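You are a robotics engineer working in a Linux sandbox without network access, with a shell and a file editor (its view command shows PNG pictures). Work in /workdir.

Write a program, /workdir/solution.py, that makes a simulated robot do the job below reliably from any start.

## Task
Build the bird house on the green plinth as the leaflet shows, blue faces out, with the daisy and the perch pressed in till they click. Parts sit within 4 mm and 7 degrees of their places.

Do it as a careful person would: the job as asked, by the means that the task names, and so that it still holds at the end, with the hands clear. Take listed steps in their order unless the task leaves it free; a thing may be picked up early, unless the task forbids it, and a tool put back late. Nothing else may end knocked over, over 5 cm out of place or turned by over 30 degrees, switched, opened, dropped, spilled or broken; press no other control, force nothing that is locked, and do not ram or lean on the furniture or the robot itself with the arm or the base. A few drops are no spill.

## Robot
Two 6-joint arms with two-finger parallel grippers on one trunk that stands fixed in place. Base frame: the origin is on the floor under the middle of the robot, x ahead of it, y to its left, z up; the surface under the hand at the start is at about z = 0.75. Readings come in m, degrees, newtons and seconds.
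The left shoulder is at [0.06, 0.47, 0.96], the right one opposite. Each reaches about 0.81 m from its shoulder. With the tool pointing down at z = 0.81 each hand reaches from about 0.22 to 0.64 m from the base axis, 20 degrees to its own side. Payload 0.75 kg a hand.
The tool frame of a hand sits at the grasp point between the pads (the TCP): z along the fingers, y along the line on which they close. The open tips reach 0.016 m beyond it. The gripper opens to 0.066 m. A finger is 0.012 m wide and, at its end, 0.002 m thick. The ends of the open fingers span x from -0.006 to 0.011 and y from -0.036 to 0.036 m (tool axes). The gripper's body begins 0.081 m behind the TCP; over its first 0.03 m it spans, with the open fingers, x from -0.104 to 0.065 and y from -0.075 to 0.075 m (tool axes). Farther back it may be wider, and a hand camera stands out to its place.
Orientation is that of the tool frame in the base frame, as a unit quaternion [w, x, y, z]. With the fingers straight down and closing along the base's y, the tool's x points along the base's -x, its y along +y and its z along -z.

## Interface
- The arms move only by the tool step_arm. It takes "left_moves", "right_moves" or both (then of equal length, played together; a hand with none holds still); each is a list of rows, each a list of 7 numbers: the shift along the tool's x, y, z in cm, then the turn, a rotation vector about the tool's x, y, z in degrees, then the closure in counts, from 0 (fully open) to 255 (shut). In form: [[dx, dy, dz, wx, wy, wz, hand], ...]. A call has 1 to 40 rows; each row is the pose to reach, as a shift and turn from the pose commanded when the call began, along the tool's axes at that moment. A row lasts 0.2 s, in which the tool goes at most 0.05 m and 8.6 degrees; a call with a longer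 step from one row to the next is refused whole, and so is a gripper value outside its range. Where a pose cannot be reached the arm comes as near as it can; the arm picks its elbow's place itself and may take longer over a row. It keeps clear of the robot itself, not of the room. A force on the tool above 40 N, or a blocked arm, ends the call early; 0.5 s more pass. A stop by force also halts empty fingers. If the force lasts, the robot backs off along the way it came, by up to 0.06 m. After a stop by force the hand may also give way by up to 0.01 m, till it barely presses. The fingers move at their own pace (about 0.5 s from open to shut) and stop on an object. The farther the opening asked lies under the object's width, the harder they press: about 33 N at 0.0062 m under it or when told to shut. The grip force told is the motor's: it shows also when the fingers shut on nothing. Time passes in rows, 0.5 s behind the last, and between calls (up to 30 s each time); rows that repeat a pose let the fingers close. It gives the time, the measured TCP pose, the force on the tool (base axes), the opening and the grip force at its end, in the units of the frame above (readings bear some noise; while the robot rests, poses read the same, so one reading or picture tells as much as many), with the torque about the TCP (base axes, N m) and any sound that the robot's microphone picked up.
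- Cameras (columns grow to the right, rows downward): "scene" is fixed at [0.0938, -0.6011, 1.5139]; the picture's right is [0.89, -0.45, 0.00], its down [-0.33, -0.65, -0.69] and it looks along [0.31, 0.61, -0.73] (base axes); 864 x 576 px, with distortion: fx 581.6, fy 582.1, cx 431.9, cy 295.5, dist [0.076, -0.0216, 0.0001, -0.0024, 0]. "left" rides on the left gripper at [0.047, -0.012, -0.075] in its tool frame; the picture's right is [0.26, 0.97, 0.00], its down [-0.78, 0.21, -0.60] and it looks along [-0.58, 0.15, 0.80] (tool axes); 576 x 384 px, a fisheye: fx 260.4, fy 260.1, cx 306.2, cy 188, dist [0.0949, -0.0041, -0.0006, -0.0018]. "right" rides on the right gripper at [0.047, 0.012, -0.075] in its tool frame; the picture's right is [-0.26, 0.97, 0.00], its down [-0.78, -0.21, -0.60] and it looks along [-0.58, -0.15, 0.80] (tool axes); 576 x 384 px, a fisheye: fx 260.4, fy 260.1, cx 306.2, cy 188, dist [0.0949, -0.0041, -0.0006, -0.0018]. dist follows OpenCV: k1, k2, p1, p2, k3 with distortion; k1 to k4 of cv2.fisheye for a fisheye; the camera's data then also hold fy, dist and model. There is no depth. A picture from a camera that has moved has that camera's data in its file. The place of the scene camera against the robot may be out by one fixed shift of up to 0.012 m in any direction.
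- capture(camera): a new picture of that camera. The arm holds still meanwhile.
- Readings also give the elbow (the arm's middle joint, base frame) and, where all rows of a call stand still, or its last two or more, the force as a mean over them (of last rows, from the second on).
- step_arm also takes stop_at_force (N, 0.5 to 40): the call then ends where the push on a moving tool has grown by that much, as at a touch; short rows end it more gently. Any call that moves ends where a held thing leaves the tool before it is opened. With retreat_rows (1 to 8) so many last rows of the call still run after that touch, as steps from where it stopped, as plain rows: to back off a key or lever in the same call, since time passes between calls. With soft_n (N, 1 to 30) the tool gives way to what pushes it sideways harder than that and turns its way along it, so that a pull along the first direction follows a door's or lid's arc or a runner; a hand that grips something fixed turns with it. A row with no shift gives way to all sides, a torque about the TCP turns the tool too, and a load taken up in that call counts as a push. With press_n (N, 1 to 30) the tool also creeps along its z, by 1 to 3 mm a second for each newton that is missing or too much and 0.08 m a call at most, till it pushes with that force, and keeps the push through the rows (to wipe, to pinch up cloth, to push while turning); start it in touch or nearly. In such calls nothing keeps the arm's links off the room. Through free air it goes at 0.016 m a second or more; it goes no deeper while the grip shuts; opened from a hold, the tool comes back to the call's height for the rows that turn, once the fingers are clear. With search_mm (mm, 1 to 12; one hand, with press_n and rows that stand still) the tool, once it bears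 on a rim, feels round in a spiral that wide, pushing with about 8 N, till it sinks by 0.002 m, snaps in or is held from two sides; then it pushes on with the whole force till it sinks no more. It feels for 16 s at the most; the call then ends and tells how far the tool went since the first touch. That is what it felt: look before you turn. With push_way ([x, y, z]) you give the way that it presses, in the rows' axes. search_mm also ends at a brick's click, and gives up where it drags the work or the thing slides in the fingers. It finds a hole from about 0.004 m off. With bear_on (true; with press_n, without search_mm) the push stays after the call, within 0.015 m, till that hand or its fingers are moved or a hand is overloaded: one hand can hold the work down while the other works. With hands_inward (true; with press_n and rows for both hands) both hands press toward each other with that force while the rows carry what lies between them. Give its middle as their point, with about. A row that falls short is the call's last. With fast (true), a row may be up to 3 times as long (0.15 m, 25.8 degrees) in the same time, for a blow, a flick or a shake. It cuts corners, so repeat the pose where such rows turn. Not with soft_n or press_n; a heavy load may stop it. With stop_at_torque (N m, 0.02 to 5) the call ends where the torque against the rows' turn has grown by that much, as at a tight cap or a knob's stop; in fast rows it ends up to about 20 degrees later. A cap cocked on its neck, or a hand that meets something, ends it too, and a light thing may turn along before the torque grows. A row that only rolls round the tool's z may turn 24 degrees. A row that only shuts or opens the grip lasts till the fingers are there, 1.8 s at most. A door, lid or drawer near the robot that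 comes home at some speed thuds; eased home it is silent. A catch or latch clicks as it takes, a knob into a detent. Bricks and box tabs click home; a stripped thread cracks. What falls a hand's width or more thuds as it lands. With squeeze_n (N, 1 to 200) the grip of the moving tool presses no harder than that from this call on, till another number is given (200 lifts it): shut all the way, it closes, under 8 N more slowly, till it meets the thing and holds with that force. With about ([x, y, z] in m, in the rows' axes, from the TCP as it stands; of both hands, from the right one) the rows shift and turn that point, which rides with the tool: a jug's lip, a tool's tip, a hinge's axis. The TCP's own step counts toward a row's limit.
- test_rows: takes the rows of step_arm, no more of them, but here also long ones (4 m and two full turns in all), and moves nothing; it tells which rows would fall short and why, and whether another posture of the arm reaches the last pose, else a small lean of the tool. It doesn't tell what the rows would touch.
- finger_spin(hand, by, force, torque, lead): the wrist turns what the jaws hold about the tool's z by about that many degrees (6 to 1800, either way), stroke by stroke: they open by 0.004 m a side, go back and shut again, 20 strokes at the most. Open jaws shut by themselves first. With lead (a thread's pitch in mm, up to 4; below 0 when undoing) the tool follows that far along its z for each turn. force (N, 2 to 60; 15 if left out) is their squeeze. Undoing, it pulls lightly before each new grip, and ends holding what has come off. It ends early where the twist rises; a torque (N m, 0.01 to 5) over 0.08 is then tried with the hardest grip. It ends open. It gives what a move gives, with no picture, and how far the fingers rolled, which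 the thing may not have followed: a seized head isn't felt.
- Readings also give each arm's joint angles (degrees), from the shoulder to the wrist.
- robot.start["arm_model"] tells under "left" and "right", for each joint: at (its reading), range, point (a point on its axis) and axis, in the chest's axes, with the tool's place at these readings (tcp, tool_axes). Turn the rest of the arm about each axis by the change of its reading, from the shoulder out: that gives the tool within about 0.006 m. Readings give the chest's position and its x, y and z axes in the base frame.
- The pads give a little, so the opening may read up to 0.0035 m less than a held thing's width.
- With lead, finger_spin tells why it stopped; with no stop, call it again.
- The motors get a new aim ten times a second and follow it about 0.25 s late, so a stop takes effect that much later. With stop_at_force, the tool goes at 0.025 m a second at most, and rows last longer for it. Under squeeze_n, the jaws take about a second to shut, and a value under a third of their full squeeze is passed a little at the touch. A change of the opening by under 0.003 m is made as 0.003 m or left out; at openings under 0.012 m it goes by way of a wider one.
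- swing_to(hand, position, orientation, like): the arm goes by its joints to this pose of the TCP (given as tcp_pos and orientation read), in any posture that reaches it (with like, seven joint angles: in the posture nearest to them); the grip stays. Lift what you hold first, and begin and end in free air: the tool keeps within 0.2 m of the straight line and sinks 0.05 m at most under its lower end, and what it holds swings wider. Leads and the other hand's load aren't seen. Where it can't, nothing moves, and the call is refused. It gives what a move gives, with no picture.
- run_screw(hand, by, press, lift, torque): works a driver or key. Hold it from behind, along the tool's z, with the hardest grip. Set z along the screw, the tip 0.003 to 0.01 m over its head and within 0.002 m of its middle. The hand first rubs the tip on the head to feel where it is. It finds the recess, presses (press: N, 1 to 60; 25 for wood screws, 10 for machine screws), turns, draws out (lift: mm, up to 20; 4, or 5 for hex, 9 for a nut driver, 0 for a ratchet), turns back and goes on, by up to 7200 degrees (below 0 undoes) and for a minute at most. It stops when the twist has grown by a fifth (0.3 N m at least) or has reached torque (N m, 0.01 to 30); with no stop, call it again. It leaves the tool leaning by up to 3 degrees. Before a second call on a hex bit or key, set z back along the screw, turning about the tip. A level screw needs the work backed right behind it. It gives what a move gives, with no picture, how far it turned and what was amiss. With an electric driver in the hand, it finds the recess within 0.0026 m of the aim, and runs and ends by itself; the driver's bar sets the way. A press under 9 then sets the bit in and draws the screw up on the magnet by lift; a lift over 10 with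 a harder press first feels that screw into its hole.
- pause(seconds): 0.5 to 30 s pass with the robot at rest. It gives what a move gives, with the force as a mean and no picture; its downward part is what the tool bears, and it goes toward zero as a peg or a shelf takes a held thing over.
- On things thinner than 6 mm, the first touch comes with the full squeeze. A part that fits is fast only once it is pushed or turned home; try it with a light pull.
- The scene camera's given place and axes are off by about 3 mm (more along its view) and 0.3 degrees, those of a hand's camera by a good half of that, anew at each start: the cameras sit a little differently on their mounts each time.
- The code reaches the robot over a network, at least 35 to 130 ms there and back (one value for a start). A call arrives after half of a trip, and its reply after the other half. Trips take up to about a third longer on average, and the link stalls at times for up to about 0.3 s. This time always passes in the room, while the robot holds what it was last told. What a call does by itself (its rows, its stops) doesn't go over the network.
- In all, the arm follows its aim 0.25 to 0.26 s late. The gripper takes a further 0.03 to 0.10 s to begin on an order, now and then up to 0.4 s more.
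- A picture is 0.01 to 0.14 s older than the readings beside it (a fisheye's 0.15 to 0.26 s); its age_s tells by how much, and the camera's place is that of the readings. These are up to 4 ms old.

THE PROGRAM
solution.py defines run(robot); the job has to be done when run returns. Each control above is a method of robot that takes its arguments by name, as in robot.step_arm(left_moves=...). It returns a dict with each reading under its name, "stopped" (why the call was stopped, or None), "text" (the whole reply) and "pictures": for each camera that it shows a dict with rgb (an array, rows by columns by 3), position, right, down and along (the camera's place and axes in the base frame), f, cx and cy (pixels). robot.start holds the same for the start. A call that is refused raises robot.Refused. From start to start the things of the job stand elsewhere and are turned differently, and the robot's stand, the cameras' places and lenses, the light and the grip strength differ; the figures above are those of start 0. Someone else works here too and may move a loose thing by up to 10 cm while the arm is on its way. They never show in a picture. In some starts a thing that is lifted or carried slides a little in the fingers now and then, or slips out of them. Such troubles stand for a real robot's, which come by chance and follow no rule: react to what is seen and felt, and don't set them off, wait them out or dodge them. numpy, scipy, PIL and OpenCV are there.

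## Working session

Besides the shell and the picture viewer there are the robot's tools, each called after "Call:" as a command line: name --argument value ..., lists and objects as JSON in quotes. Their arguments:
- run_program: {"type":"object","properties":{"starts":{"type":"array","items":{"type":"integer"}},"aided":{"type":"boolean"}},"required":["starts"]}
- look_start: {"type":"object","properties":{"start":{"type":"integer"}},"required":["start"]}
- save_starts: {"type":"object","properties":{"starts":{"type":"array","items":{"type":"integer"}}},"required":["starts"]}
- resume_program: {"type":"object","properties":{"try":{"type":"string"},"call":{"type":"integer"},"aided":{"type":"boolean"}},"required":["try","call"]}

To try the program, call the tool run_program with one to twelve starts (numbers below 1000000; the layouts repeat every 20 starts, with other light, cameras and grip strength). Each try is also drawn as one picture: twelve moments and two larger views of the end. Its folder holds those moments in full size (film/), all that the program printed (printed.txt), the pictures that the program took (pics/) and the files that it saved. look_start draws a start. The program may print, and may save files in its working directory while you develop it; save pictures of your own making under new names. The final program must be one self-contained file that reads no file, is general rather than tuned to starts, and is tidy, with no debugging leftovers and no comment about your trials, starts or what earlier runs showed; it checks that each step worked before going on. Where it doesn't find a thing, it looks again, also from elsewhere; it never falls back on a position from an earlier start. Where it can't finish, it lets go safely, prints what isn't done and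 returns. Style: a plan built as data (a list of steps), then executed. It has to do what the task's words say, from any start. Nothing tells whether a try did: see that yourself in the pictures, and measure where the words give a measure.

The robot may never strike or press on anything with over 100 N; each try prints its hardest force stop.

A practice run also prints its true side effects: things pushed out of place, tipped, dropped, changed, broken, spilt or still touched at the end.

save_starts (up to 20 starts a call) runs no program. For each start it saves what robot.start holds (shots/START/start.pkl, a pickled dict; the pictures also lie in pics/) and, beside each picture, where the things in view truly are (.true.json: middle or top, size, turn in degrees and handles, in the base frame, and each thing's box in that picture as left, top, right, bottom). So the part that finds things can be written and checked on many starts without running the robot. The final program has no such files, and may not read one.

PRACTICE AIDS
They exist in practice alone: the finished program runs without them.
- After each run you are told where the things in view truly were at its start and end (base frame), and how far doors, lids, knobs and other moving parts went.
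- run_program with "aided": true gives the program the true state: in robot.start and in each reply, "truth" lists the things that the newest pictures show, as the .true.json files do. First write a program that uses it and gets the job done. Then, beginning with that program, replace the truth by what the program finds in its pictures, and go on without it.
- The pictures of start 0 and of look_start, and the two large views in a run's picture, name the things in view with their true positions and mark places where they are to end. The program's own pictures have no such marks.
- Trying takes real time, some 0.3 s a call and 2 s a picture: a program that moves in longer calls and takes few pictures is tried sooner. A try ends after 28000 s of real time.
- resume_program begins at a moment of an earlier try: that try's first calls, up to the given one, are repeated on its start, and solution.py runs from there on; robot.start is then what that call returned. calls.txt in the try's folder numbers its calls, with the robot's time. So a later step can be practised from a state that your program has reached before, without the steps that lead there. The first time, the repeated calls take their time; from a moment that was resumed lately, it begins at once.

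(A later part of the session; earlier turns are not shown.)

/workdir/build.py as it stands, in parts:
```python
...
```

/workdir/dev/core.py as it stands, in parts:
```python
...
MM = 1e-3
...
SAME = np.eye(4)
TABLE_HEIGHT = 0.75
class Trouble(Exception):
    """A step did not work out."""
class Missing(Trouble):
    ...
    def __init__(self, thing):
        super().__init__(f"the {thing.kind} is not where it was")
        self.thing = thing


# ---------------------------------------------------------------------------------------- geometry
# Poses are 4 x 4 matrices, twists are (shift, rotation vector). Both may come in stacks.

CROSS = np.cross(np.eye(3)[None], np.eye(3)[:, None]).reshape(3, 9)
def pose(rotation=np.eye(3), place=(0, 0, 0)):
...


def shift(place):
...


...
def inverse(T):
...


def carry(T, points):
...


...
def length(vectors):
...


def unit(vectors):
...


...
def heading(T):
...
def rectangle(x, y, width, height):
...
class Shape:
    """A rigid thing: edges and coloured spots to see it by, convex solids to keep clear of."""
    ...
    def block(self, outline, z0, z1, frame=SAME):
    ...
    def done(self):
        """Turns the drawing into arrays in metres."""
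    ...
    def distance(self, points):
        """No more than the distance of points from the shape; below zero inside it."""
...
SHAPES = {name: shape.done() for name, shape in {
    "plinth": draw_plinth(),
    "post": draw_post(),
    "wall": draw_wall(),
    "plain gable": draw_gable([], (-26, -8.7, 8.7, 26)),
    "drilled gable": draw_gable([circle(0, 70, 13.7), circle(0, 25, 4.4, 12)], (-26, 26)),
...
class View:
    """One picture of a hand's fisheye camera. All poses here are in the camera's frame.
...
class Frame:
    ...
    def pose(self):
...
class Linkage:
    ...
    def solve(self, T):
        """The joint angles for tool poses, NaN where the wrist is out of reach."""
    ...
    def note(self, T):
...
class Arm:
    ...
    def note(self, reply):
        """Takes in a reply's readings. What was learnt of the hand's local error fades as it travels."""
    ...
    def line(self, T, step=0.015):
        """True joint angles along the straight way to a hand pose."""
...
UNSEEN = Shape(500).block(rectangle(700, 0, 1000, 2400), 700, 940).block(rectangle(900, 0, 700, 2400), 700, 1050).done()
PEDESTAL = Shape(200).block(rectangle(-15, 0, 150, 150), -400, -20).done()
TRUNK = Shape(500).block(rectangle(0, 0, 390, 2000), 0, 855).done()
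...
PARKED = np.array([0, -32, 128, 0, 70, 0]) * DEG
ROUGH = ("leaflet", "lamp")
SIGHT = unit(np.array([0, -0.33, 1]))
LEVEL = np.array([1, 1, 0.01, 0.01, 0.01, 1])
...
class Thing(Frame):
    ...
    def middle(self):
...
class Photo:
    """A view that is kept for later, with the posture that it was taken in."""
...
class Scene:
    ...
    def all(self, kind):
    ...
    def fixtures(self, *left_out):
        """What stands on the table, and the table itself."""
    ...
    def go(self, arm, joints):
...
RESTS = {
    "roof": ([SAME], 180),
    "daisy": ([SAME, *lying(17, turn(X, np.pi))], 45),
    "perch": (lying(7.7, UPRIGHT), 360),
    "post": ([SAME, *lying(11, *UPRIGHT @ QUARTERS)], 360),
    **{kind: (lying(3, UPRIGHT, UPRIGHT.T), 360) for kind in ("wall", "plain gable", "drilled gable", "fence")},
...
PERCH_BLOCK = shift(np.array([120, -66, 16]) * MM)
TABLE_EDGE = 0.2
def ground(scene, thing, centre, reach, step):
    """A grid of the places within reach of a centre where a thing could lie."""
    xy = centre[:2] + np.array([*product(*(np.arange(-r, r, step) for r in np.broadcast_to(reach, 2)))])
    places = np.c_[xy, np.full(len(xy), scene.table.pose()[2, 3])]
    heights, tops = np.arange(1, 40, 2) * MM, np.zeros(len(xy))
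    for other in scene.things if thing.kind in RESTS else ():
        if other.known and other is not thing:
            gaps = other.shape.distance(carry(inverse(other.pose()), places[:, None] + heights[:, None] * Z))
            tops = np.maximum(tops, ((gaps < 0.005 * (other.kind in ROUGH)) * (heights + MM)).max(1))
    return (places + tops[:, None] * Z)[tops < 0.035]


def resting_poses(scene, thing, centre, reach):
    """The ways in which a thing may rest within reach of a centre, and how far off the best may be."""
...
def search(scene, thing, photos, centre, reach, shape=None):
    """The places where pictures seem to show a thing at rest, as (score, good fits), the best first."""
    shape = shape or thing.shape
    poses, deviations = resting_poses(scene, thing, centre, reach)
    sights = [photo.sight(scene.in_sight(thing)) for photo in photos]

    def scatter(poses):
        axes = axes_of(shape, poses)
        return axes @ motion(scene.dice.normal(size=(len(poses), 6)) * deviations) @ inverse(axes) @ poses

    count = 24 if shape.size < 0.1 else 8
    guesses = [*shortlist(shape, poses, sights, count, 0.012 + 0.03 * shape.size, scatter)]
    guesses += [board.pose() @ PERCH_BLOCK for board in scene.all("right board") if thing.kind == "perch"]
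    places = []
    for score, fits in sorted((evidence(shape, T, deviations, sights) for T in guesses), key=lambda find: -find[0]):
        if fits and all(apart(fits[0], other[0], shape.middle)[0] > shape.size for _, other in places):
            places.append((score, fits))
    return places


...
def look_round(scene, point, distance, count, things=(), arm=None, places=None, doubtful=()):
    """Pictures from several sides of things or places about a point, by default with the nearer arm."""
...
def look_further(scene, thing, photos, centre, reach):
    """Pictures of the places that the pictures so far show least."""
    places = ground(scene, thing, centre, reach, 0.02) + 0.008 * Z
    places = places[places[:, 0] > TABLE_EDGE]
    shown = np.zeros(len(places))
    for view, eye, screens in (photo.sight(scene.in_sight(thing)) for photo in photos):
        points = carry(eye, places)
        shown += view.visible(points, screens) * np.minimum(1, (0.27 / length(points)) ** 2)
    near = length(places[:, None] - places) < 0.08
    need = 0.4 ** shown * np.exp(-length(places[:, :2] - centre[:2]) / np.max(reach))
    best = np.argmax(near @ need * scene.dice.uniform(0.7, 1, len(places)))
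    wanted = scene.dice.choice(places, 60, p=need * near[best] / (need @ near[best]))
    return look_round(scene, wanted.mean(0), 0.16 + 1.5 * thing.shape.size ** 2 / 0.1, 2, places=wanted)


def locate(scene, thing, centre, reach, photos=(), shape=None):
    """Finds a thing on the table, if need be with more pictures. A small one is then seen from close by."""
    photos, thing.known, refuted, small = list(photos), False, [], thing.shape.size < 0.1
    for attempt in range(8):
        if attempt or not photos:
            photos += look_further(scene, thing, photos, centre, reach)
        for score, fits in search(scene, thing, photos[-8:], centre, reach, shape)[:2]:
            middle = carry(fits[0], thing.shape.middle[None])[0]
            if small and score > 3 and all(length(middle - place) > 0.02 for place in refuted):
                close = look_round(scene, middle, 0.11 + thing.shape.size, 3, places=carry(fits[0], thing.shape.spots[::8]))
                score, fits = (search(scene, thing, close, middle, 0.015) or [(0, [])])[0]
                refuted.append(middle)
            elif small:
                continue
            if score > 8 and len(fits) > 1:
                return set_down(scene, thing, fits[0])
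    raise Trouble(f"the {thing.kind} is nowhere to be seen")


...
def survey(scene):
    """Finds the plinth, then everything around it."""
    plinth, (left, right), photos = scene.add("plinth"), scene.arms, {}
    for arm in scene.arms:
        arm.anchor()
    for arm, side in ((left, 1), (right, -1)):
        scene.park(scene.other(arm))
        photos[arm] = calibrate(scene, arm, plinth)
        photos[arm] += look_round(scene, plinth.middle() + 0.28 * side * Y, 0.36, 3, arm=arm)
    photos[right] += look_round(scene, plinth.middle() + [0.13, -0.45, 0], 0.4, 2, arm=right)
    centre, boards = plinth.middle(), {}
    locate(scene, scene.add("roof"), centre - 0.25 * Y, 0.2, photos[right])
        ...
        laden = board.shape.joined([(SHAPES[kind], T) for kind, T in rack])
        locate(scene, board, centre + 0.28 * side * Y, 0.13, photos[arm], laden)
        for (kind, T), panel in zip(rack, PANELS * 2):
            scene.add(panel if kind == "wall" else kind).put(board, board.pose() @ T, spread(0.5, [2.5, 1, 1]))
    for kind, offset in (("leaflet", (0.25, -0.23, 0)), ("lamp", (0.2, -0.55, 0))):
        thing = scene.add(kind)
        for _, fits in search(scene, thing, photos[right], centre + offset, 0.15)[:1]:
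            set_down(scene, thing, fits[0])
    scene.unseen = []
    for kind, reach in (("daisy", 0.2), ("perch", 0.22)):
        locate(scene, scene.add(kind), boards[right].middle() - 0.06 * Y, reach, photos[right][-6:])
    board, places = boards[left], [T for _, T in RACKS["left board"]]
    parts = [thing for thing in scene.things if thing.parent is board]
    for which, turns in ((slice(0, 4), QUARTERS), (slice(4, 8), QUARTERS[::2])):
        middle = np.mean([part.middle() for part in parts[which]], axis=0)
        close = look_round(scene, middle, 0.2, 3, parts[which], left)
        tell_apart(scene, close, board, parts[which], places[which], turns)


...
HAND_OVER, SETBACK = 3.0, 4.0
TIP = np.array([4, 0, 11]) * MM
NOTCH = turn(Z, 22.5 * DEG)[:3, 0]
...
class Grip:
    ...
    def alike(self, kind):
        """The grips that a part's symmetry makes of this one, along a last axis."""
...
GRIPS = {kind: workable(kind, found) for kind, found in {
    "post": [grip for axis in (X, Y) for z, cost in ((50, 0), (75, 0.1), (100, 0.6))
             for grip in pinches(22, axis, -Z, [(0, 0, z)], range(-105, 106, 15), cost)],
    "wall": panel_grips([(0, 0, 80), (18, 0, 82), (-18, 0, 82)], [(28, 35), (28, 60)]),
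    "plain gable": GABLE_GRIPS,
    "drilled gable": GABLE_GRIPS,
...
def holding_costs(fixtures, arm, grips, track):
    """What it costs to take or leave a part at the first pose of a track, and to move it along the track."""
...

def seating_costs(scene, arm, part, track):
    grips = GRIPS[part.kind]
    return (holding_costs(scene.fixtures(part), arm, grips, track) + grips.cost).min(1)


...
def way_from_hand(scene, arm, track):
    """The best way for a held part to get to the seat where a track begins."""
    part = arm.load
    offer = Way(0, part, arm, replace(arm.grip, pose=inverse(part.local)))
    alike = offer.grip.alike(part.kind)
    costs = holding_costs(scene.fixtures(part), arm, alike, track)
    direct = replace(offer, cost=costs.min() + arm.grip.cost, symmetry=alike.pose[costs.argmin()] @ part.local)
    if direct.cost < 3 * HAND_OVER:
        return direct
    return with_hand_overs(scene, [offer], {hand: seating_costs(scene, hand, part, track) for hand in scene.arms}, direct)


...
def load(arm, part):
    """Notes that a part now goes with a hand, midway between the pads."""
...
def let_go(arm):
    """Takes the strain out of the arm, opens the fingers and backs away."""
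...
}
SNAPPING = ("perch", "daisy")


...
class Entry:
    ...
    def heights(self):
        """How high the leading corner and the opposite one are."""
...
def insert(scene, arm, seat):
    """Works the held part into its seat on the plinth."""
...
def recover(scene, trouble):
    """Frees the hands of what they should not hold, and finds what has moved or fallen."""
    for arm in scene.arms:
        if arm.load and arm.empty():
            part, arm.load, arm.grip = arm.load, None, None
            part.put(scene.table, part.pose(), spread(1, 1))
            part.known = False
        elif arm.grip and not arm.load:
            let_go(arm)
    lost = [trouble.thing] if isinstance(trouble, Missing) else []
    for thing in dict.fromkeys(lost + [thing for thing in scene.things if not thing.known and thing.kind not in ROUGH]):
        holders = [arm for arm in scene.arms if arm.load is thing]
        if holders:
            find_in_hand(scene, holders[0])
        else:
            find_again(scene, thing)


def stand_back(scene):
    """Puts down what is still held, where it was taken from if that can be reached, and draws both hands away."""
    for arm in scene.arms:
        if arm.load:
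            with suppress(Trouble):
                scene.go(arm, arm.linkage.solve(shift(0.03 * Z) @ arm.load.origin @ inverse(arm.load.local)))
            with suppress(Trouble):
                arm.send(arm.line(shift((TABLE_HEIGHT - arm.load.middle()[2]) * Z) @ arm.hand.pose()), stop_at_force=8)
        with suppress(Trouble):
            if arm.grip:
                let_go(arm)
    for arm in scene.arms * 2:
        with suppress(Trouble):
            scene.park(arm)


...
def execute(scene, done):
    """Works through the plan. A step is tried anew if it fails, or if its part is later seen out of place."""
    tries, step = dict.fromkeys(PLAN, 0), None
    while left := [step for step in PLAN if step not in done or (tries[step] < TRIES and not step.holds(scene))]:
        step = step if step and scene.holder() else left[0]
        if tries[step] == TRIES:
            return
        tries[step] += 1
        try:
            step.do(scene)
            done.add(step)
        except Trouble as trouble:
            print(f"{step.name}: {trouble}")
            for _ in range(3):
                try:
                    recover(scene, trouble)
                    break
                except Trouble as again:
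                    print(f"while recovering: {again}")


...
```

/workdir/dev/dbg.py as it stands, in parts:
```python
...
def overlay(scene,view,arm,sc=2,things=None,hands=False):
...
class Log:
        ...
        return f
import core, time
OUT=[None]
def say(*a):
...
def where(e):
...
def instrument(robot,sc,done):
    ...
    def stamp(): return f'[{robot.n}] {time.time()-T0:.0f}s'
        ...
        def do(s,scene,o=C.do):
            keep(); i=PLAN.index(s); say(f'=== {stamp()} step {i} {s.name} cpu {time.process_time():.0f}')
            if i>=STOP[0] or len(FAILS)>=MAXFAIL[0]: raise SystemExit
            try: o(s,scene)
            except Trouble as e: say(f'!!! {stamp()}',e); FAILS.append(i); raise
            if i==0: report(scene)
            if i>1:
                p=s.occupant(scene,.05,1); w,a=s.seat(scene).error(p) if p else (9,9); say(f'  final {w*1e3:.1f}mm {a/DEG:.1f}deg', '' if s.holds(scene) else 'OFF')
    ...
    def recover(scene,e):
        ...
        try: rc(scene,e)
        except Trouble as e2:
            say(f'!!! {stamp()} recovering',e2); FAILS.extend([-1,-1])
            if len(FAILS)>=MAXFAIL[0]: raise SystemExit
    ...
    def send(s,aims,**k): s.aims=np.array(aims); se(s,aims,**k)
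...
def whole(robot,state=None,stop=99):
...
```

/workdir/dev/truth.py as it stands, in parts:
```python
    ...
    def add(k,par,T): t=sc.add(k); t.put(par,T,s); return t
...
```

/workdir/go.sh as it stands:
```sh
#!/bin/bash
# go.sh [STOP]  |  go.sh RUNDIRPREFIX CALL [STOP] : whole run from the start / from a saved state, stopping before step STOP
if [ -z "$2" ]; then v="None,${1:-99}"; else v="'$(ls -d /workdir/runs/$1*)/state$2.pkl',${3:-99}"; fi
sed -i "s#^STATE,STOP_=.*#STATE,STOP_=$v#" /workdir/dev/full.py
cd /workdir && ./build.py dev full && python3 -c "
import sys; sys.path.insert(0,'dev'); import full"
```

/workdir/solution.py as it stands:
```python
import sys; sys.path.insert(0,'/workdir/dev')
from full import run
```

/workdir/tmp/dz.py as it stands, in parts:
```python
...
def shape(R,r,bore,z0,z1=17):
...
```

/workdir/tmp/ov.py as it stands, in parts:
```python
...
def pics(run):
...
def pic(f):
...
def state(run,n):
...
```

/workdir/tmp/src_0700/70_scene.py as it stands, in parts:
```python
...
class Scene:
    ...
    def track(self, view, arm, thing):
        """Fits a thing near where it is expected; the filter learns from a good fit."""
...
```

```bash
cd /workdir && cp -r src tmp/src_0730
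python3 - <<'E'
import sys; sys.path.insert(0,'tmp'); from ed import sub
sub('72','''    heights, tops = np.arange(1, 40, 2) * MM, np.zeros(len(xy))
    for other in scene.things if thing.kind in RESTS else ():
        if other.known and other is not thing:
            gaps = other.shape.distance(carry(inverse(other.pose()), places[:, None] + heights[:, None] * Z))
            tops = np.maximum(tops, ((gaps < 0.005 * (other.kind in ROUGH)) * (heights + MM)).max(1))
    return (places + tops[:, None] * Z)[tops < 0.035]
''','''    heights, tops = np.arange(1, 40, 2) * MM, np.zeros(len(xy))
    for other in scene.things if thing.kind in RESTS else ():
        if other.known and other is not thing:
            gaps = other.shape.distance(carry(inverse(other.pose()), places[:, None] + heights[:, None] * Z))
            top = np.where(gaps < 0.005, np.inf, 0) if other.kind in ROUGH else (gaps < 0) * (heights + MM)
            tops = np.maximum(tops, top.max(1))
    return (places + tops.clip(0, 1)[:, None] * Z)[(tops < 0.035) & (xy[:, 0] > TABLE_EDGE)]
''')
sub('72','''    places = places[places[:, 0] > TABLE_EDGE]
''','')
E
./build.py
cat > tmp/srch.py <<'E'
import sys; sys.path.insert(0,'tmp')
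from ov import *
import time
def photos_of(run,sc,lo,hi,side='right'):
    L=load(run); Pm=pics(run); out={}
    for k,f in Pm.items():
        if lo<=k<=hi and side in f.split('/')[-1]:
            for a in sc.arms: a.note(L[k-1][2])
            arm=sc.arms[side=='right']; out[k]=Photo(sc,arm,View(pic(f),arm.cast))
    return out
if __name__=='__main__':
    run=glob.glob('runs/'+sys.argv[1]+'*')[0]; sc=state(run,int(sys.argv[2])); t=sc.all('perch')[0]; t.known=False
    b=sc.all('right board')[0]
    for w in sys.argv[3:]:
        lo,hi=map(int,w.split('-')); ph=photos_of(run,sc,lo,hi); t0=time.time()
        r=search(sc,t,list(ph.values()),b.middle()-0.06*Y,0.22)
        print(list(ph),f'{time.time()-t0:.0f}s',[(round(float(s),1),len(f),(carry(f[0],t.shape.middle[None])[0]*1e3).round().tolist()) for s,f in r[:4]])
E
OPENBLAS_NUM_THREADS=1 python3 tmp/srch.py 041_start8 164 32-48 57-81 75-96 96-119 140-164
```

```text
2361 lines
[32, 35, 38, 42, 45, 48] 9s [(9.4, 5, [506.0, -362.0, 760.0]), (7.6, 3, [290.0, -398.0, 790.0]), (6.1, 1, [327.0, -490.0, 756.0]), (4.9, 3, [236.0, -522.0, 750.0])]
[57, 60, 63, 66, 69, 72, 75, 78, 81] 12s [(8.9, 2, [506.0, -354.0, 760.0]), (8.5, 3, [500.0, -264.0, 757.0]), (8.1, 2, [511.0, -404.0, 759.0]), (1.6, 1, [488.0, -335.0, 761.0])]
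[75, 78, 81, 84, 87, 90, 93, 96] 11s [(8.5, 1, [500.0, -276.0, 758.0]), (6.2, 1, [504.0, -328.0, 760.0]), (5.2, 1, [477.0, -253.0, 755.0]), (3.6, 2, [487.0, -352.0, 757.0])]
[96, 99, 102, 105, 108, 112, 115, 119] 11s [(9.0, 2, [495.0, -150.0, 756.0]), (7.0, 3, [494.0, -188.0, 759.0])]
[140, 143, 146, 149, 152, 155, 158, 161, 164] 13s [(6.2, 1, [479.0, -190.0, 758.0]), (3.0, 1, [487.0, -119.0, 760.0])]
```

```bash
cd /workdir && cat > tmp/t1.py <<'E'
import sys; sys.path.insert(0,'tmp')
from srch import *
run='runs/041_start8'; sc=state(run,164); t=sc.all('perch')[0]
l=sc.all('leaflet')[0]; print(l.pose(), heading(l.pose())/DEG)
print(l.shape.distance(carry(inverse(l.pose()),np.array([[.506,-.362,.755],[.5,-.264,.755],[.495,-.15,.755]]))))
out=[]
for k in (57,63,72,84):
    ph=photos_of(run,sc,k,k)[k]; out.append(overlay(sc,ph.view,ph.arm,sc=1.2))
cv2.imwrite('tmp/a.jpg',np.vstack([np.hstack(out[:2]),np.hstack(out[2:])]))
E
python3 tmp/t1.py
```

```text
[[ 0.08  1.    0.    0.6 ]
 [-1.    0.08  0.   -0.24]
 [ 0.    0.    1.    0.75]
 [ 0.    0.    0.    1.  ]] -85.33943794532249
[ 0.  0. -0.]
```

View /workdir/tmp/a.jpg

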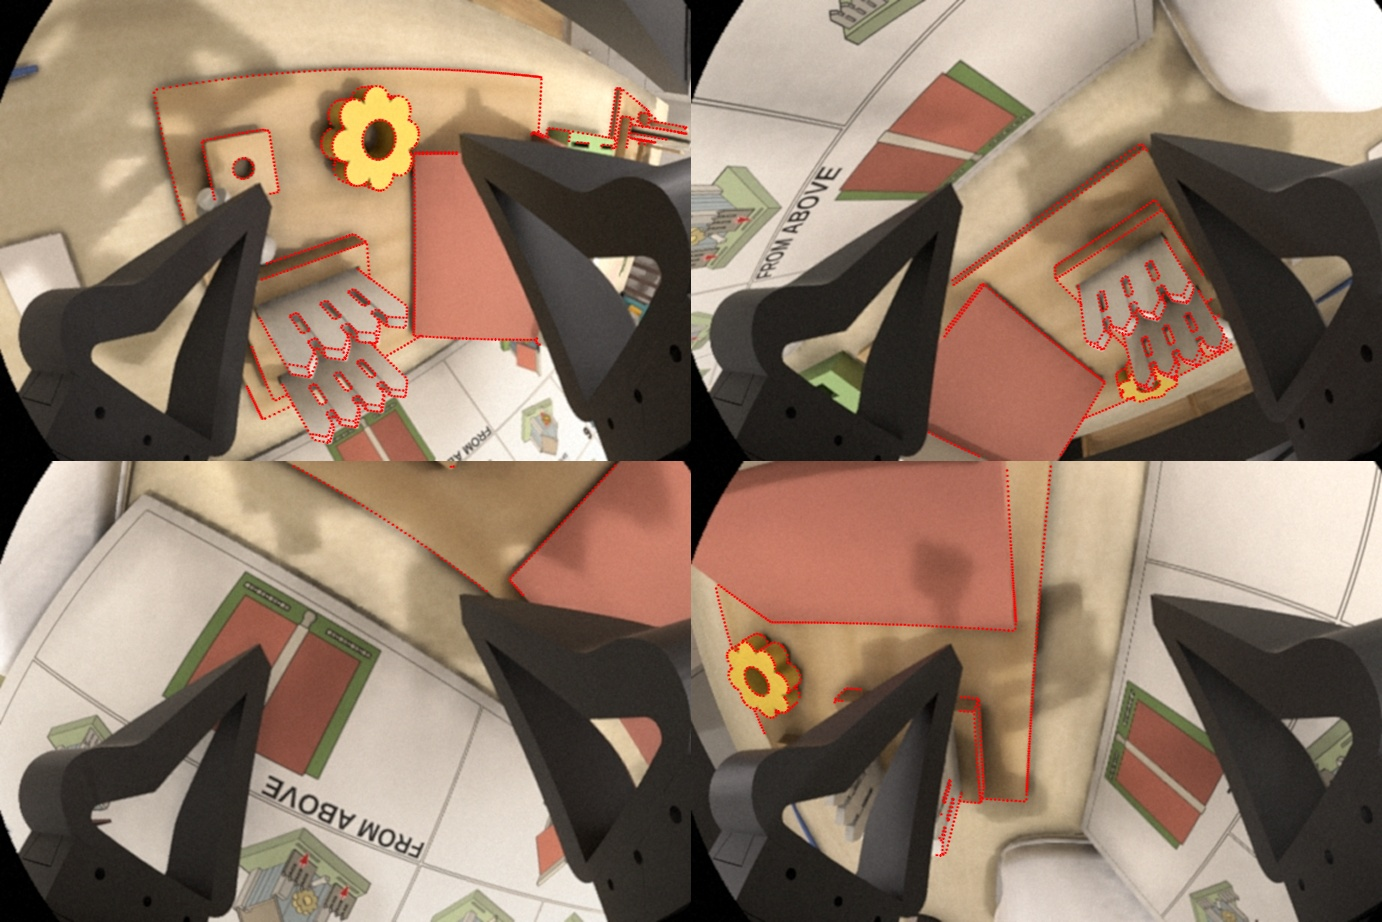

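```bash
cd /workdir && python3 - <<'E'
import sys; sys.path.insert(0,'tmp'); from ed import sub
sub('70','''ROUGH = ("leaflet", "lamp")
''','''# Things whose shape is only roughly drawn, and how near to them parts are sought.
ROUGH = {"leaflet": 0.016, "lamp": 0.004}
''')
sub('72','np.where(gaps < 0.005, np.inf, 0)','np.where(gaps < ROUGH[other.kind], np.inf, 0)')
sub('72','''        for score, fits in search(scene, thing, photos[-8:], centre, reach, shape)[:2]:
            middle = carry(fits[0], thing.shape.middle[None])[0]
            if small and score > 3 and all(length(middle - place) > 0.02 for place in refuted):
                close = look_round(scene, middle, 0.11 + thing.shape.size, 3, places=carry(fits[0], thing.shape.spots[::8]))
                score, fits = (search(scene, thing, close, middle, 0.015) or [(0, [])])[0]
                refuted.append(middle)
            elif small:
                continue
            if score > 8 and len(fits) > 1:
''','''        finds = [(score, fits, carry(fits[0], thing.shape.middle[None])[0])
                 for score, fits in search(scene, thing, photos[-8:], centre, reach, shape) if score > 3]
        for score, fits, middle in [find for find in finds if all(length(find[2] - place) > 0.02 for place in refuted)][:2]:
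            if small:
                close = look_round(scene, middle, 0.11 + thing.shape.size, 3, places=carry(fits[0], thing.shape.spots[::8]))
                score, fits = (search(scene, thing, close, middle, 0.015) or [(0, [])])[0]
                refuted.append(middle)
            if score > 8 and len(fits) > 1:
''')
sub('72','''    poses, deviations = resting_poses(scene, thing, centre, reach)
    sights''','''    poses, deviations = resting_poses(scene, thing, centre, reach)
    if not len(poses):
        return []
    sights''')
sub('72','''    places = ground(scene, thing, centre, reach, 0.02) + 0.008 * Z
''','''    places = ground(scene, thing, centre, reach, 0.02) + 0.008 * Z
    if not len(places):
        raise Trouble(f"the {thing.kind} is off the table")
''')
sub('74','''    plinth, (left, right), photos = scene.add("plinth"), scene.arms, {}
''','''    scene.things, scene.unseen = [], [(UNSEEN, SAME)]
    plinth, (left, right), photos = scene.add("plinth"), scene.arms, {}
''')
sub('74','''    scene.unseen = []
    for kind, reach in (("daisy", 0.2), ("perch", 0.22)):
        locate(scene, scene.add(kind), boards[right].middle() - 0.06 * Y, reach, photos[right][-6:])
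''','''    scene.unseen = [(STREWN, SAME), (SHAPES["perch"], boards[right].pose() @ PERCH_BLOCK)]
    for kind, reach in (("daisy", 0.2), ("perch", 0.22)):
        locate(scene, scene.add(kind), boards[right].middle() - 0.06 * Y, reach, photos[right][-6:])
    scene.unseen = []
''')
sub('65','''PEDESTAL =''','''STREWN = Shape(500).block(rectangle(700, 0, 1000, 2400), 700, 778).done()
PEDESTAL =''')
sub('85','''    for thing in dict.fromkeys(lost + [thing for thing in scene.things if not thing.known and thing.kind not in ROUGH]):''',
'''    for thing in dict.fromkeys(lost + [thing for thing in scene.things if thing.parent and not thing.known]):''')
sub('76','''def seating_costs(scene, arm, part, track):
    grips = GRIPS[part.kind]
    return (holding_costs(scene.fixtures(part), arm, grips, track) + grips.cost).min(1)
''','''def pushing_cost(arm, part, track):
    """An arm presses a part in well only along its reach."""
    reach = unit((track[0, :3, 3] - arm.linkage.shoulder) * [1, 1, 0])
    return 12 * (part.kind in SNAPPING) * (1 + reach @ track[0, :3, 2]) ** 2


def seating_costs(scene, arm, part, track):
    grips = GRIPS[part.kind]
    return (holding_costs(scene.fixtures(part), arm, grips, track) + grips.cost).min(1) + pushing_cost(arm, part, track)
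''')
sub('76','''    direct = replace(offer, cost=costs.min() + arm.grip.cost, symmetry=alike.pose[costs.argmin()] @ part.local)
''','''    direct = replace(offer, cost=costs.min() + arm.grip.cost + pushing_cost(arm, part, track),
                     symmetry=alike.pose[costs.argmin()] @ part.local)
''')
sub('80','''SNAPPING = ("perch", "daisy")
''','')
sub('76','''TIP = np.array''','''SNAPPING = ("perch", "daisy")
TIP = np.array''')
E
./build.py; cat src/40_belief.py | sed -n 1,75p | grep -n "parent" ; cat tmp/p7.py; cat dev/truth.py; OPENBLAS_NUM_THREADS=1 python3 tmp/srch.py 041_start8 164 32-48 57-81 
```

```text
2375 lines
45:    """A pose that is estimated against its parent, or against the robot's base if it has none."""
47:    def __init__(self, belief, parent=None, local=SAME, deviations=np.zeros(6)):
48:        self.belief, self.parent, self.local = belief, parent, local
52:        return self.parent.pose() @ self.local if self.parent else self.local
55:        rows = self.parent.jacobian() if self.parent else np.zeros((6, len(self.belief.covariance)))
71:    def put(self, parent, T, deviations, axes=None):
73:        self.parent, self.local = parent, inverse(parent.pose()) @ T if parent else T
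import sys,time; sys.path.insert(0,'tmp')
from p4 import *
I0=int(sys.argv[1])
for n in map(int,sys.argv[2:]):
    sc,pl=setup(n,I0); g=pl.pose(); s=f'{n:2d} ({g[0,3]:.2f} {g[1,3]:+.2f} {heading(g)/DEG:3.0f}) '
    for k,T in SEATS[I0:]:
        parts=[t for t in sc.all(k) if t.parent is not pl]; d=FITS[k].depth*MM; t0=time.time(); track=rising(pl.pose()@T,0,d/2,d+.012)
        w=way_from_table(sc,parts,track)
        if w.part is None: s+=k[:2]+':NONE '; parts[0].put(pl,pl.pose()@T,spread(.1,.1)); continue
        s+=f"{k[:2]}{w.cost:.0f}{w.arm.name[0]}"+(f'w{w.grip.width*1e3:.0f}' if k in('fence','perch') else ''); part=w.part
        for _ in range(3):
            if w.next_grip is None: break
            a=sc.other(w.arm); w.arm.load=None; a.load=part; a.grip=w.next_grip; part.put(a.hand,a.hand.pose()@inverse(a.grip.pose),spread(.1,.1))
            s+='>'+(f'w{a.grip.width*1e3:.0f}' if k in('fence','perch') else ''); w=way_from_hand(sc,a,track)
            if not np.isfinite(w.cost): s+='STUCK'; break
        for a in sc.arms: a.load=None
        s+=(f'({time.time()-t0:.0f}s) ' if time.time()-t0>6 else ' ')
        part.put(pl,pl.pose()@T,spread(.1,.1))
    print(s,flush=True)
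from dbg import *
import json
from dry import Dry
def things_of(n):
    T={}
    for cam in ('scene','left','right'):
        for t in json.load(open(f'/workdir/shots/{n}/pics/000_{cam}.true.json'))['things']: T[(t['name'],tuple(t['centre']))]=t
    return list(T.values())
def true_scene(n):
    sc=Scene(Dry(n)); sc.unseen=[]; TT=things_of(n); s=spread(.3,.2)
    def get(name): return [t for t in TT if name in t['name']]
    def add(k,par,T): t=sc.add(k); t.put(par,T,s); return t
    def flat(t,z=.75): return P(*t['centre'][:2],z,t['yaw'])
    add('plinth',sc.table,flat(get('plinth')[0]))
    w=sorted(get('side wall'),key=lambda t:t['centre'][0])[0]
    bl=add('left board',sc.table,flat(w)@inverse(at(*PANEL_RACK[0],0)))
    br=add('right board',sc.table,flat([t for t in get('parts board') if t['centre'][1]<0][0]))
    for xy,yaw in zip(POST_RACK,(0,90,0,-90)): add('post',bl,bl.pose()@at(*xy,13,yaw))
    for xy,k in zip(PANEL_RACK,PANELS): add(k,bl,bl.pose()@at(*xy,13))
    for xy in FENCE_RACK: add('fence',br,br.pose()@at(*xy,13))
    add('roof',sc.table,flat(get('roof')[0],.759))
    d=get('daisy')[0]; add('daisy',sc.table,flat(d,.759))
    p=get('perch')[0]
    add('perch',sc.table,P(*p['centre'],p['yaw']+180)@turn(X,p['tilt']*DEG)@shift([0,0,-.0245]))
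    c=br.pose()[:3,3]
    lf=get('lealeaf') or [t for t in TT if 'leaflet' in t['name'] and 'yaw' in t and t['centre'][2]>.85]
    add('leaflet',sc.table,P(*(np.array(lf[0]['centre'][:2]) if lf else c[:2]+[.225,.045]),.75,-90)@shift([0,.004,0]))
    add('lamp',sc.table,P(c[0]+.157,c[1]-.28,.75,-90))
    for a in sc.arms:
        T=a.linkage.tool(a.holding(PARKED)); a.command=T; a.note(sc.robot.setp(a.name,T))
    return sc
[32, 35, 38, 42, 45, 48] 7s [(7.6, 3, [290.0, -398.0, 790.0]), (6.1, 1, [327.0, -490.0, 756.0]), (5.0, 3, [238.0, -499.0, 752.0]), (2.3, 2, [236.0, -548.0, 759.0])]
[57, 60, 63, 66, 69, 72, 75, 78, 81] 11s [(6.5, 2, [476.0, -261.0, 758.0]), (2.7, 1, [489.0, -393.0, 753.0])]
```

```bash
cd /workdir && export OPENBLAS_NUM_THREADS=1; cat tmp/p4.py | head -30; (python3 tmp/p7.py 8 0 1 2 3 4 5 6 7 8 9 > tmp/o1.txt 2>&1 &  python3 tmp/p7.py 8 10 11 12 13 14 15 16 17 18 19 > tmp/o2.txt 2>&1; wait); cat tmp/o1.txt tmp/o2.txt
```

```text
import sys,time; sys.path.insert(0,'dev')
from truth import *
import core
f=lambda v:''.join('.' if not np.isfinite(x) else str(min(9,round(x))) for x in v)
def setup(n,I):
    sc=true_scene(n); pl=sc.all('plinth')[0]
    try: goal=pickle.load(open(f'tmp/goal{n}.pkl','rb'))
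    except OSError: goal=best_stand(sc); pickle.dump(goal,open(f'tmp/goal{n}.pkl','wb'))
    pl.put(sc.table,goal,spread(.1,.1))
    for k,T in SEATS[:I]: [t for t in sc.all(k) if t.parent is not pl][0].put(pl,pl.pose()@T,spread(.1,.1))
    return sc,pl
if __name__=='__main__':
  I=int(sys.argv[1]); kind=SEATS[I][0]; G=GRIPS[kind]; d=FITS[kind].depth*MM
  pts=(G.poses[:,0]@np.r_[TIP if kind in('perch','daisy') else PAD,1])[:,:3]*1e3; key=[(tuple(p.round().astype(int).tolist()),round(w*1e3)) for p,w in zip(pts,G.widths[:,0])]; keys=list(dict.fromkeys(key))
  lean=np.degrees(np.arctan2(np.cross(G.poses[:,0,:3,2],-Z)@(Y if kind=='fence' else X)+0,-G.poses[:,0,2,2])); lean=np.where(G.widths[:,0]>.055,np.degrees(np.arctan2(np.cross(G.poses[:,0,:3,2],-Z)@X,-G.poses[:,0,2,2])),lean).round()
  def show(v): return ' '.join(f(v[[i for i in range(len(key)) if key[i]==k]]) for k in keys)
  print([(k,[int(lean[i]) for i in range(len(key)) if key[i]==k][::2]) for k in keys])
  for n in map(int,sys.argv[2:]):
    sc,pl=setup(n,I); track=rising(pl.pose()@SEATS[I][1],0,d/2,d+.012)
    for a in sc.arms:
        for part in [t for t in sc.all(kind) if t.parent is not pl]:
            pk=holding_costs(sc.fixtures(part),a,G.poses,G.widths,lifting(part)).min(1)
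            if np.isfinite(pk).any(): print(f'{n:2d}',a.name[0],'pick',show(pk))
        v=seating_costs(sc,a,part,track)
        if np.isfinite(v).any(): print(f'{n:2d}',a.name[0],'seat',show(v))
 0 (0.37 +0.05 -16) pe5rw16 da5r fe2rw6 fe3rw60 ro1r 
 1 (0.35 -0.08 -23) pe13rw11>w49>w11(7s) da4r fe4rw6 fe2rw6 ro0r 
 2 (0.37 +0.05 -15) pe:NONE da5r fe2rw6 fe3rw60 ro1r 
 3 (0.47 +0.04 -69) pe6rw11 da5r fe4rw60 fe2rw6 ro1r 
 4 (0.37 -0.10 -10) pe:NONE da8r fe2rw6 fe2rw6 ro1r 
 5 (0.37 +0.06 -15) pe14rw11>w49>w11(7s) da5r fe2rw6 fe3rw60 ro1r 
 6 (0.41 -0.03 -23) pe4rw11 da5r fe1rw6 fe2rw6 ro1r 
 7 (0.36 +0.07 -14) pe14rw11>w49>w11(6s) da5r fe2rw6 fe3rw60 ro1r 
 8 (0.36 +0.02 -17) pe2rw11 da7r fe2rw6 fe3rw6 ro1r 
 9 (0.35 +0.06 -14) pe6rw11 da5r fe2rw6 fe3rw60 ro1r 
10 (0.37 +0.05 -15) pe6rw11 da5r fe2rw6 fe3rw60 ro1r 
11 (0.37 +0.01 -18) pe5rw11 da5r fe2rw6 fe2rw6 ro1r 
12 (0.37 +0.02  -3) pe12rw11 da7r fe2rw6 fe3rw60 ro1r 
13 (0.35 +0.12 -11) pe13rw11>w49>w11 da7r fe2rw6 fe4rw60 ro1r 
14 (0.35 -0.04 -19) pe8rw16 da10r fe4rw6 fe2rw6 ro1r 
15 (0.35 +0.05   1) pe2rw11 da8r fe2rw6 fe3rw60 ro1r 
16 (0.36 -0.05  -5) pe7rw11 da8r fe2rw6 fe3rw6 ro1r 
17 (0.35 +0.00  -2) pe17rw49>w11>w16 da8r fe2rw6 fe3rw60 ro1r 
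18 (0.35 -0.11  -8) pe2rw11 da6r fe2rw6 fe2rw6 ro1r 
19 (0.37 +0.12 -13) pe16rw49>w11>w16 da8r fe3rw6 fe4rw60 ro1r 
```

```bash
cd /workdir && python3 tmp/sum.py 039 3 | cut -c1-260; python3 tmp/sum.py 040 5 | cut -c1-260; cat tmp/f.sh; grep -h "way_from\|pick_up\|hand_over" runs/041_start7/out.txt | sed -n '/5[0-9][0-9]\]/p;/6[0-9][0-9]\]/p' | cut -c1-200
```

```text
039_start20 505s tu1@85 po2@125 po3@170 po4@218 po4@221 po4@222 po4@223 po4@224 po4@225
     !!! [221] 479s the left arm has no clear way
     !!! [222] 485s the left arm has no clear way
     !!! [223] 491s the left arm has no clear way
039_start22 3882s tu1@87 po2@132 po3@177 po4@228 po5@276 wa6@324 wa7@383x3 pl8@483 dr9@540 pe10@597> pe10@651 pe10@651 pe10@651 pe10@651 pe10@651x2> da11@744 fe12@829x12 fe12@1085x12>> fe12@1378x12 fe12@1605x12>> fe12@1856x10>> po3@2110
     [341] TRUTH side wall [314. 421. 841.] -79.0 91
     [344] TRUTH side wall [296.  77. 938.] -102.0 101
     [394] TRUTH side wall [360. 431. 840.] -79.0 91
    u, s, vh = gufunc(a, signature=signature)
               ~~~~~~^^^^^^^^^^^^^^^^^^^^^^^^
    raise LinAlgError("SVD did not converge")
numpy.linalg.LinAlgError: SVD did not converge

039_start23 520s tu1@88 po2@122 po3@173 po4@221 po4@224 po4@225 po4@226 po4@227 po4@228
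     !!! [224] 494s the left arm has no clear way
     !!! [225] 501s the left arm has no clear way
     !!! [226] 507s the left arm has no clear way
039_start24 2687s tu1@90 po2@125 po3@177 po4@228 po5@279 wa6@332 wa7@385> pl8@464 dr9@519 pe10@582x8 pe10@773x2>> pe10@873x2 da11@944 fe12@1021x5 fe13@1148x12 fe12@1397 fe13@1427 fe13@1467 fe13@1485 fe13@1487 fe13@1489
     [345] TRUTH side wall [305. 260. 840.] -92.0 90
     [348] TRUTH side wall [325. -60. 939.] -117.0 102
     [400] TRUTH side wall [257. 262. 840.] -92.0 90
039_start37 2396s tu1@83 po2@123 po3@170 po4@217 po4@220 po5@268 wa6@319x3 wa7@417x2 pl8@495 dr9@547 pe10@605>> da11@726x3 da11@814 da11@1111 da11@1170 da11@1190 da11@1213
     !!! [220] 490s the left arm has no clear way
     [333] TRUTH side wall [275. 374. 841.] -93.0 90
     [336] TRUTH side wall [300.  25. 938.] -93.0 102
039_start41 2002s tu1@96 po2@153 po3@206 po4@258 po5@308 wa6@363 wa7@417> pl8@488 dr9@538 pe10@593x3 da11@711 da11@743 fe12@824x7 fe13@1048x2 ro14@1129
     [377] TRUTH side wall [345. 284. 840.] -96.0 90
     [380] TRUTH side wall [321. -47. 937.] -118.0 102
     [430] TRUTH side wall [393. 279. 839.] -96.0 90
040_start2 s 
f () 
{ 
    python3 - "$@" <<'P'
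import sys,re
f,a,b,k=sys.argv[1:5]; n=0
for l in open(f'/workdir/runs/{f}/out.txt'):
    m=re.search(r'\[(\d+)\]',l); n=int(m[1]) if m else n
    if int(a)<=n<=int(b) and 'TRUTH' not in l:
        if ' pic' in l: w=l.split(); l=' '.join([w[1]]+[x for x in w[3:] if re.match(k,x)]); print('   ',l,end=''); continue
        print(re.sub(r' +',' ',l.rstrip())[:150])
P

}
  [510] 959s way_from_table (1s) 10.7 right 90deg@[ 0.  5. 17.]w11 > 75deg@[-1. -5. 42.]w16
  [526] 981s pick_up (22s) [-0.04  0.41 -0.31]mm [ 0.42 -0.3   0.07]deg w9.7
  [526] 982s way_from_hand (1s) 8.9 right 90deg@[ 0.  5. 17.]w11 > 75deg@[-0. -5. 42.]w16
  [545] 1015s hand_over (33s) [ 0.17 -0.58 -0.24]mm [-0.44 -0.24 -0.3 ]deg w14.0
  [545] 1015s way_from_hand (0s) 1.7 left 75deg@[ 0. -5. 43.]w16 > None
  [637] 1250s way_from_hand (1s) 8.7 left 65deg@[-0. -5. 42.]w16 > 60deg@[ 0.  5. 20.]w11
  [638] 1262s hand_over failed: the left arm has no clear way
  [638] 1263s way_from_hand (1s) 8.8 left 65deg@[-0. -5. 42.]w16 > 60deg@[ 0.  5. 20.]w11
  [659] 1323s hand_over (60s) [ 0.07 -0.34 -0.44]mm [-0.16 -0.34  0.05]deg w9.7
  [659] 1323s way_from_hand (0s) 1.7 right 60deg@[ 0.  5. 20.]w11 > None
```

```bash
cd /workdir && python3 - <<'E'
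import sys; sys.path.insert(0,'tmp'); from ed import sub
sub('00','''        self.thing = thing
''','''        self.thing = thing


# A calculation may also fail, where a thing is not as it was modelled.
MISHAPS = (Trouble, ArithmeticError, LookupError, ValueError)
''')
sub('90','except Trouble as trouble:','except MISHAPS as trouble:')
sub('90','except Trouble as again:','except MISHAPS as again:')
sub('85','''        if arm.load:
            with suppress(Trouble):
                scene.go(arm, arm.linkage.solve(shift(0.03 * Z) @ arm.load.origin @ inverse(arm.load.local)))
            with suppress(Trouble):
                arm.send(arm.line(shift((TABLE_HEIGHT - arm.load.middle()[2]) * Z) @ arm.hand.pose()), stop_at_force=8)
        with suppress(Trouble):
            if arm.grip:
                let_go(arm)
    for arm in scene.arms * 2:
        with suppress(Trouble):
''','''        if arm.load:
            with suppress(*MISHAPS):
                scene.go(arm, arm.linkage.solve(shift(0.03 * Z) @ arm.load.origin @ inverse(arm.load.local)))
            with suppress(*MISHAPS):
                arm.send(arm.line(shift((TABLE_HEIGHT - arm.load.middle()[2]) * Z) @ arm.hand.pose()), stop_at_force=8)
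        with suppress(*MISHAPS):
            if arm.grip:
                let_go(arm)
    for arm in scene.arms * 2:
        with suppress(*MISHAPS):
''')
sub('dev/dbg.py','''            except Trouble as e: say(f'!!! {stamp()}',e); FAILS.append(i); raise
''','''            except Exception as e: say(f'!!! {stamp()}',e if isinstance(e,Trouble) else traceback.format_exc()); FAILS.append(i); raise
''')
sub('dev/dbg.py','''        except Trouble as e2:
            say(f'!!! {stamp()} recovering',e2);''','''        except Exception as e2:
            say(f'!!! {stamp()} recovering',e2 if isinstance(e2,Trouble) else traceback.format_exc());''')
sub('dev/dbg.py','import core, time','import core, time, traceback')
E
cat > dev/full.py <<'E'
from dbg import *
STATE,STOP_=None,99
def run(robot): whole(robot,STATE,STOP_)
E
cat solution.py; env | grep -i thread; ./go.sh; cat build.py
```

```text
import sys; sys.path.insert(0,'/workdir/dev')
from full import run
2379 lines
#!/usr/bin/env python3
# build.py            -> dev/core.py only
# build.py final      -> solution.py = core
# build.py dev NAME   -> solution.py = stub that runs dev/NAME.py
import sys, glob
text = "\n\n".join(open(f).read().strip("\n") + "\n" for f in sorted(glob.glob("/workdir/src/*.py")))
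open("/workdir/dev/core.py", "w").write(text)
if sys.argv[1:] == ["final"]:
    open("/workdir/solution.py", "w").write(text)
elif sys.argv[1:2] == ["dev"]:
    open("/workdir/solution.py", "w").write(f"import sys; sys.path.insert(0,'/workdir/dev')\nfrom {sys.argv[2]} import run\n")
print(text.count("\n"), "lines")
```

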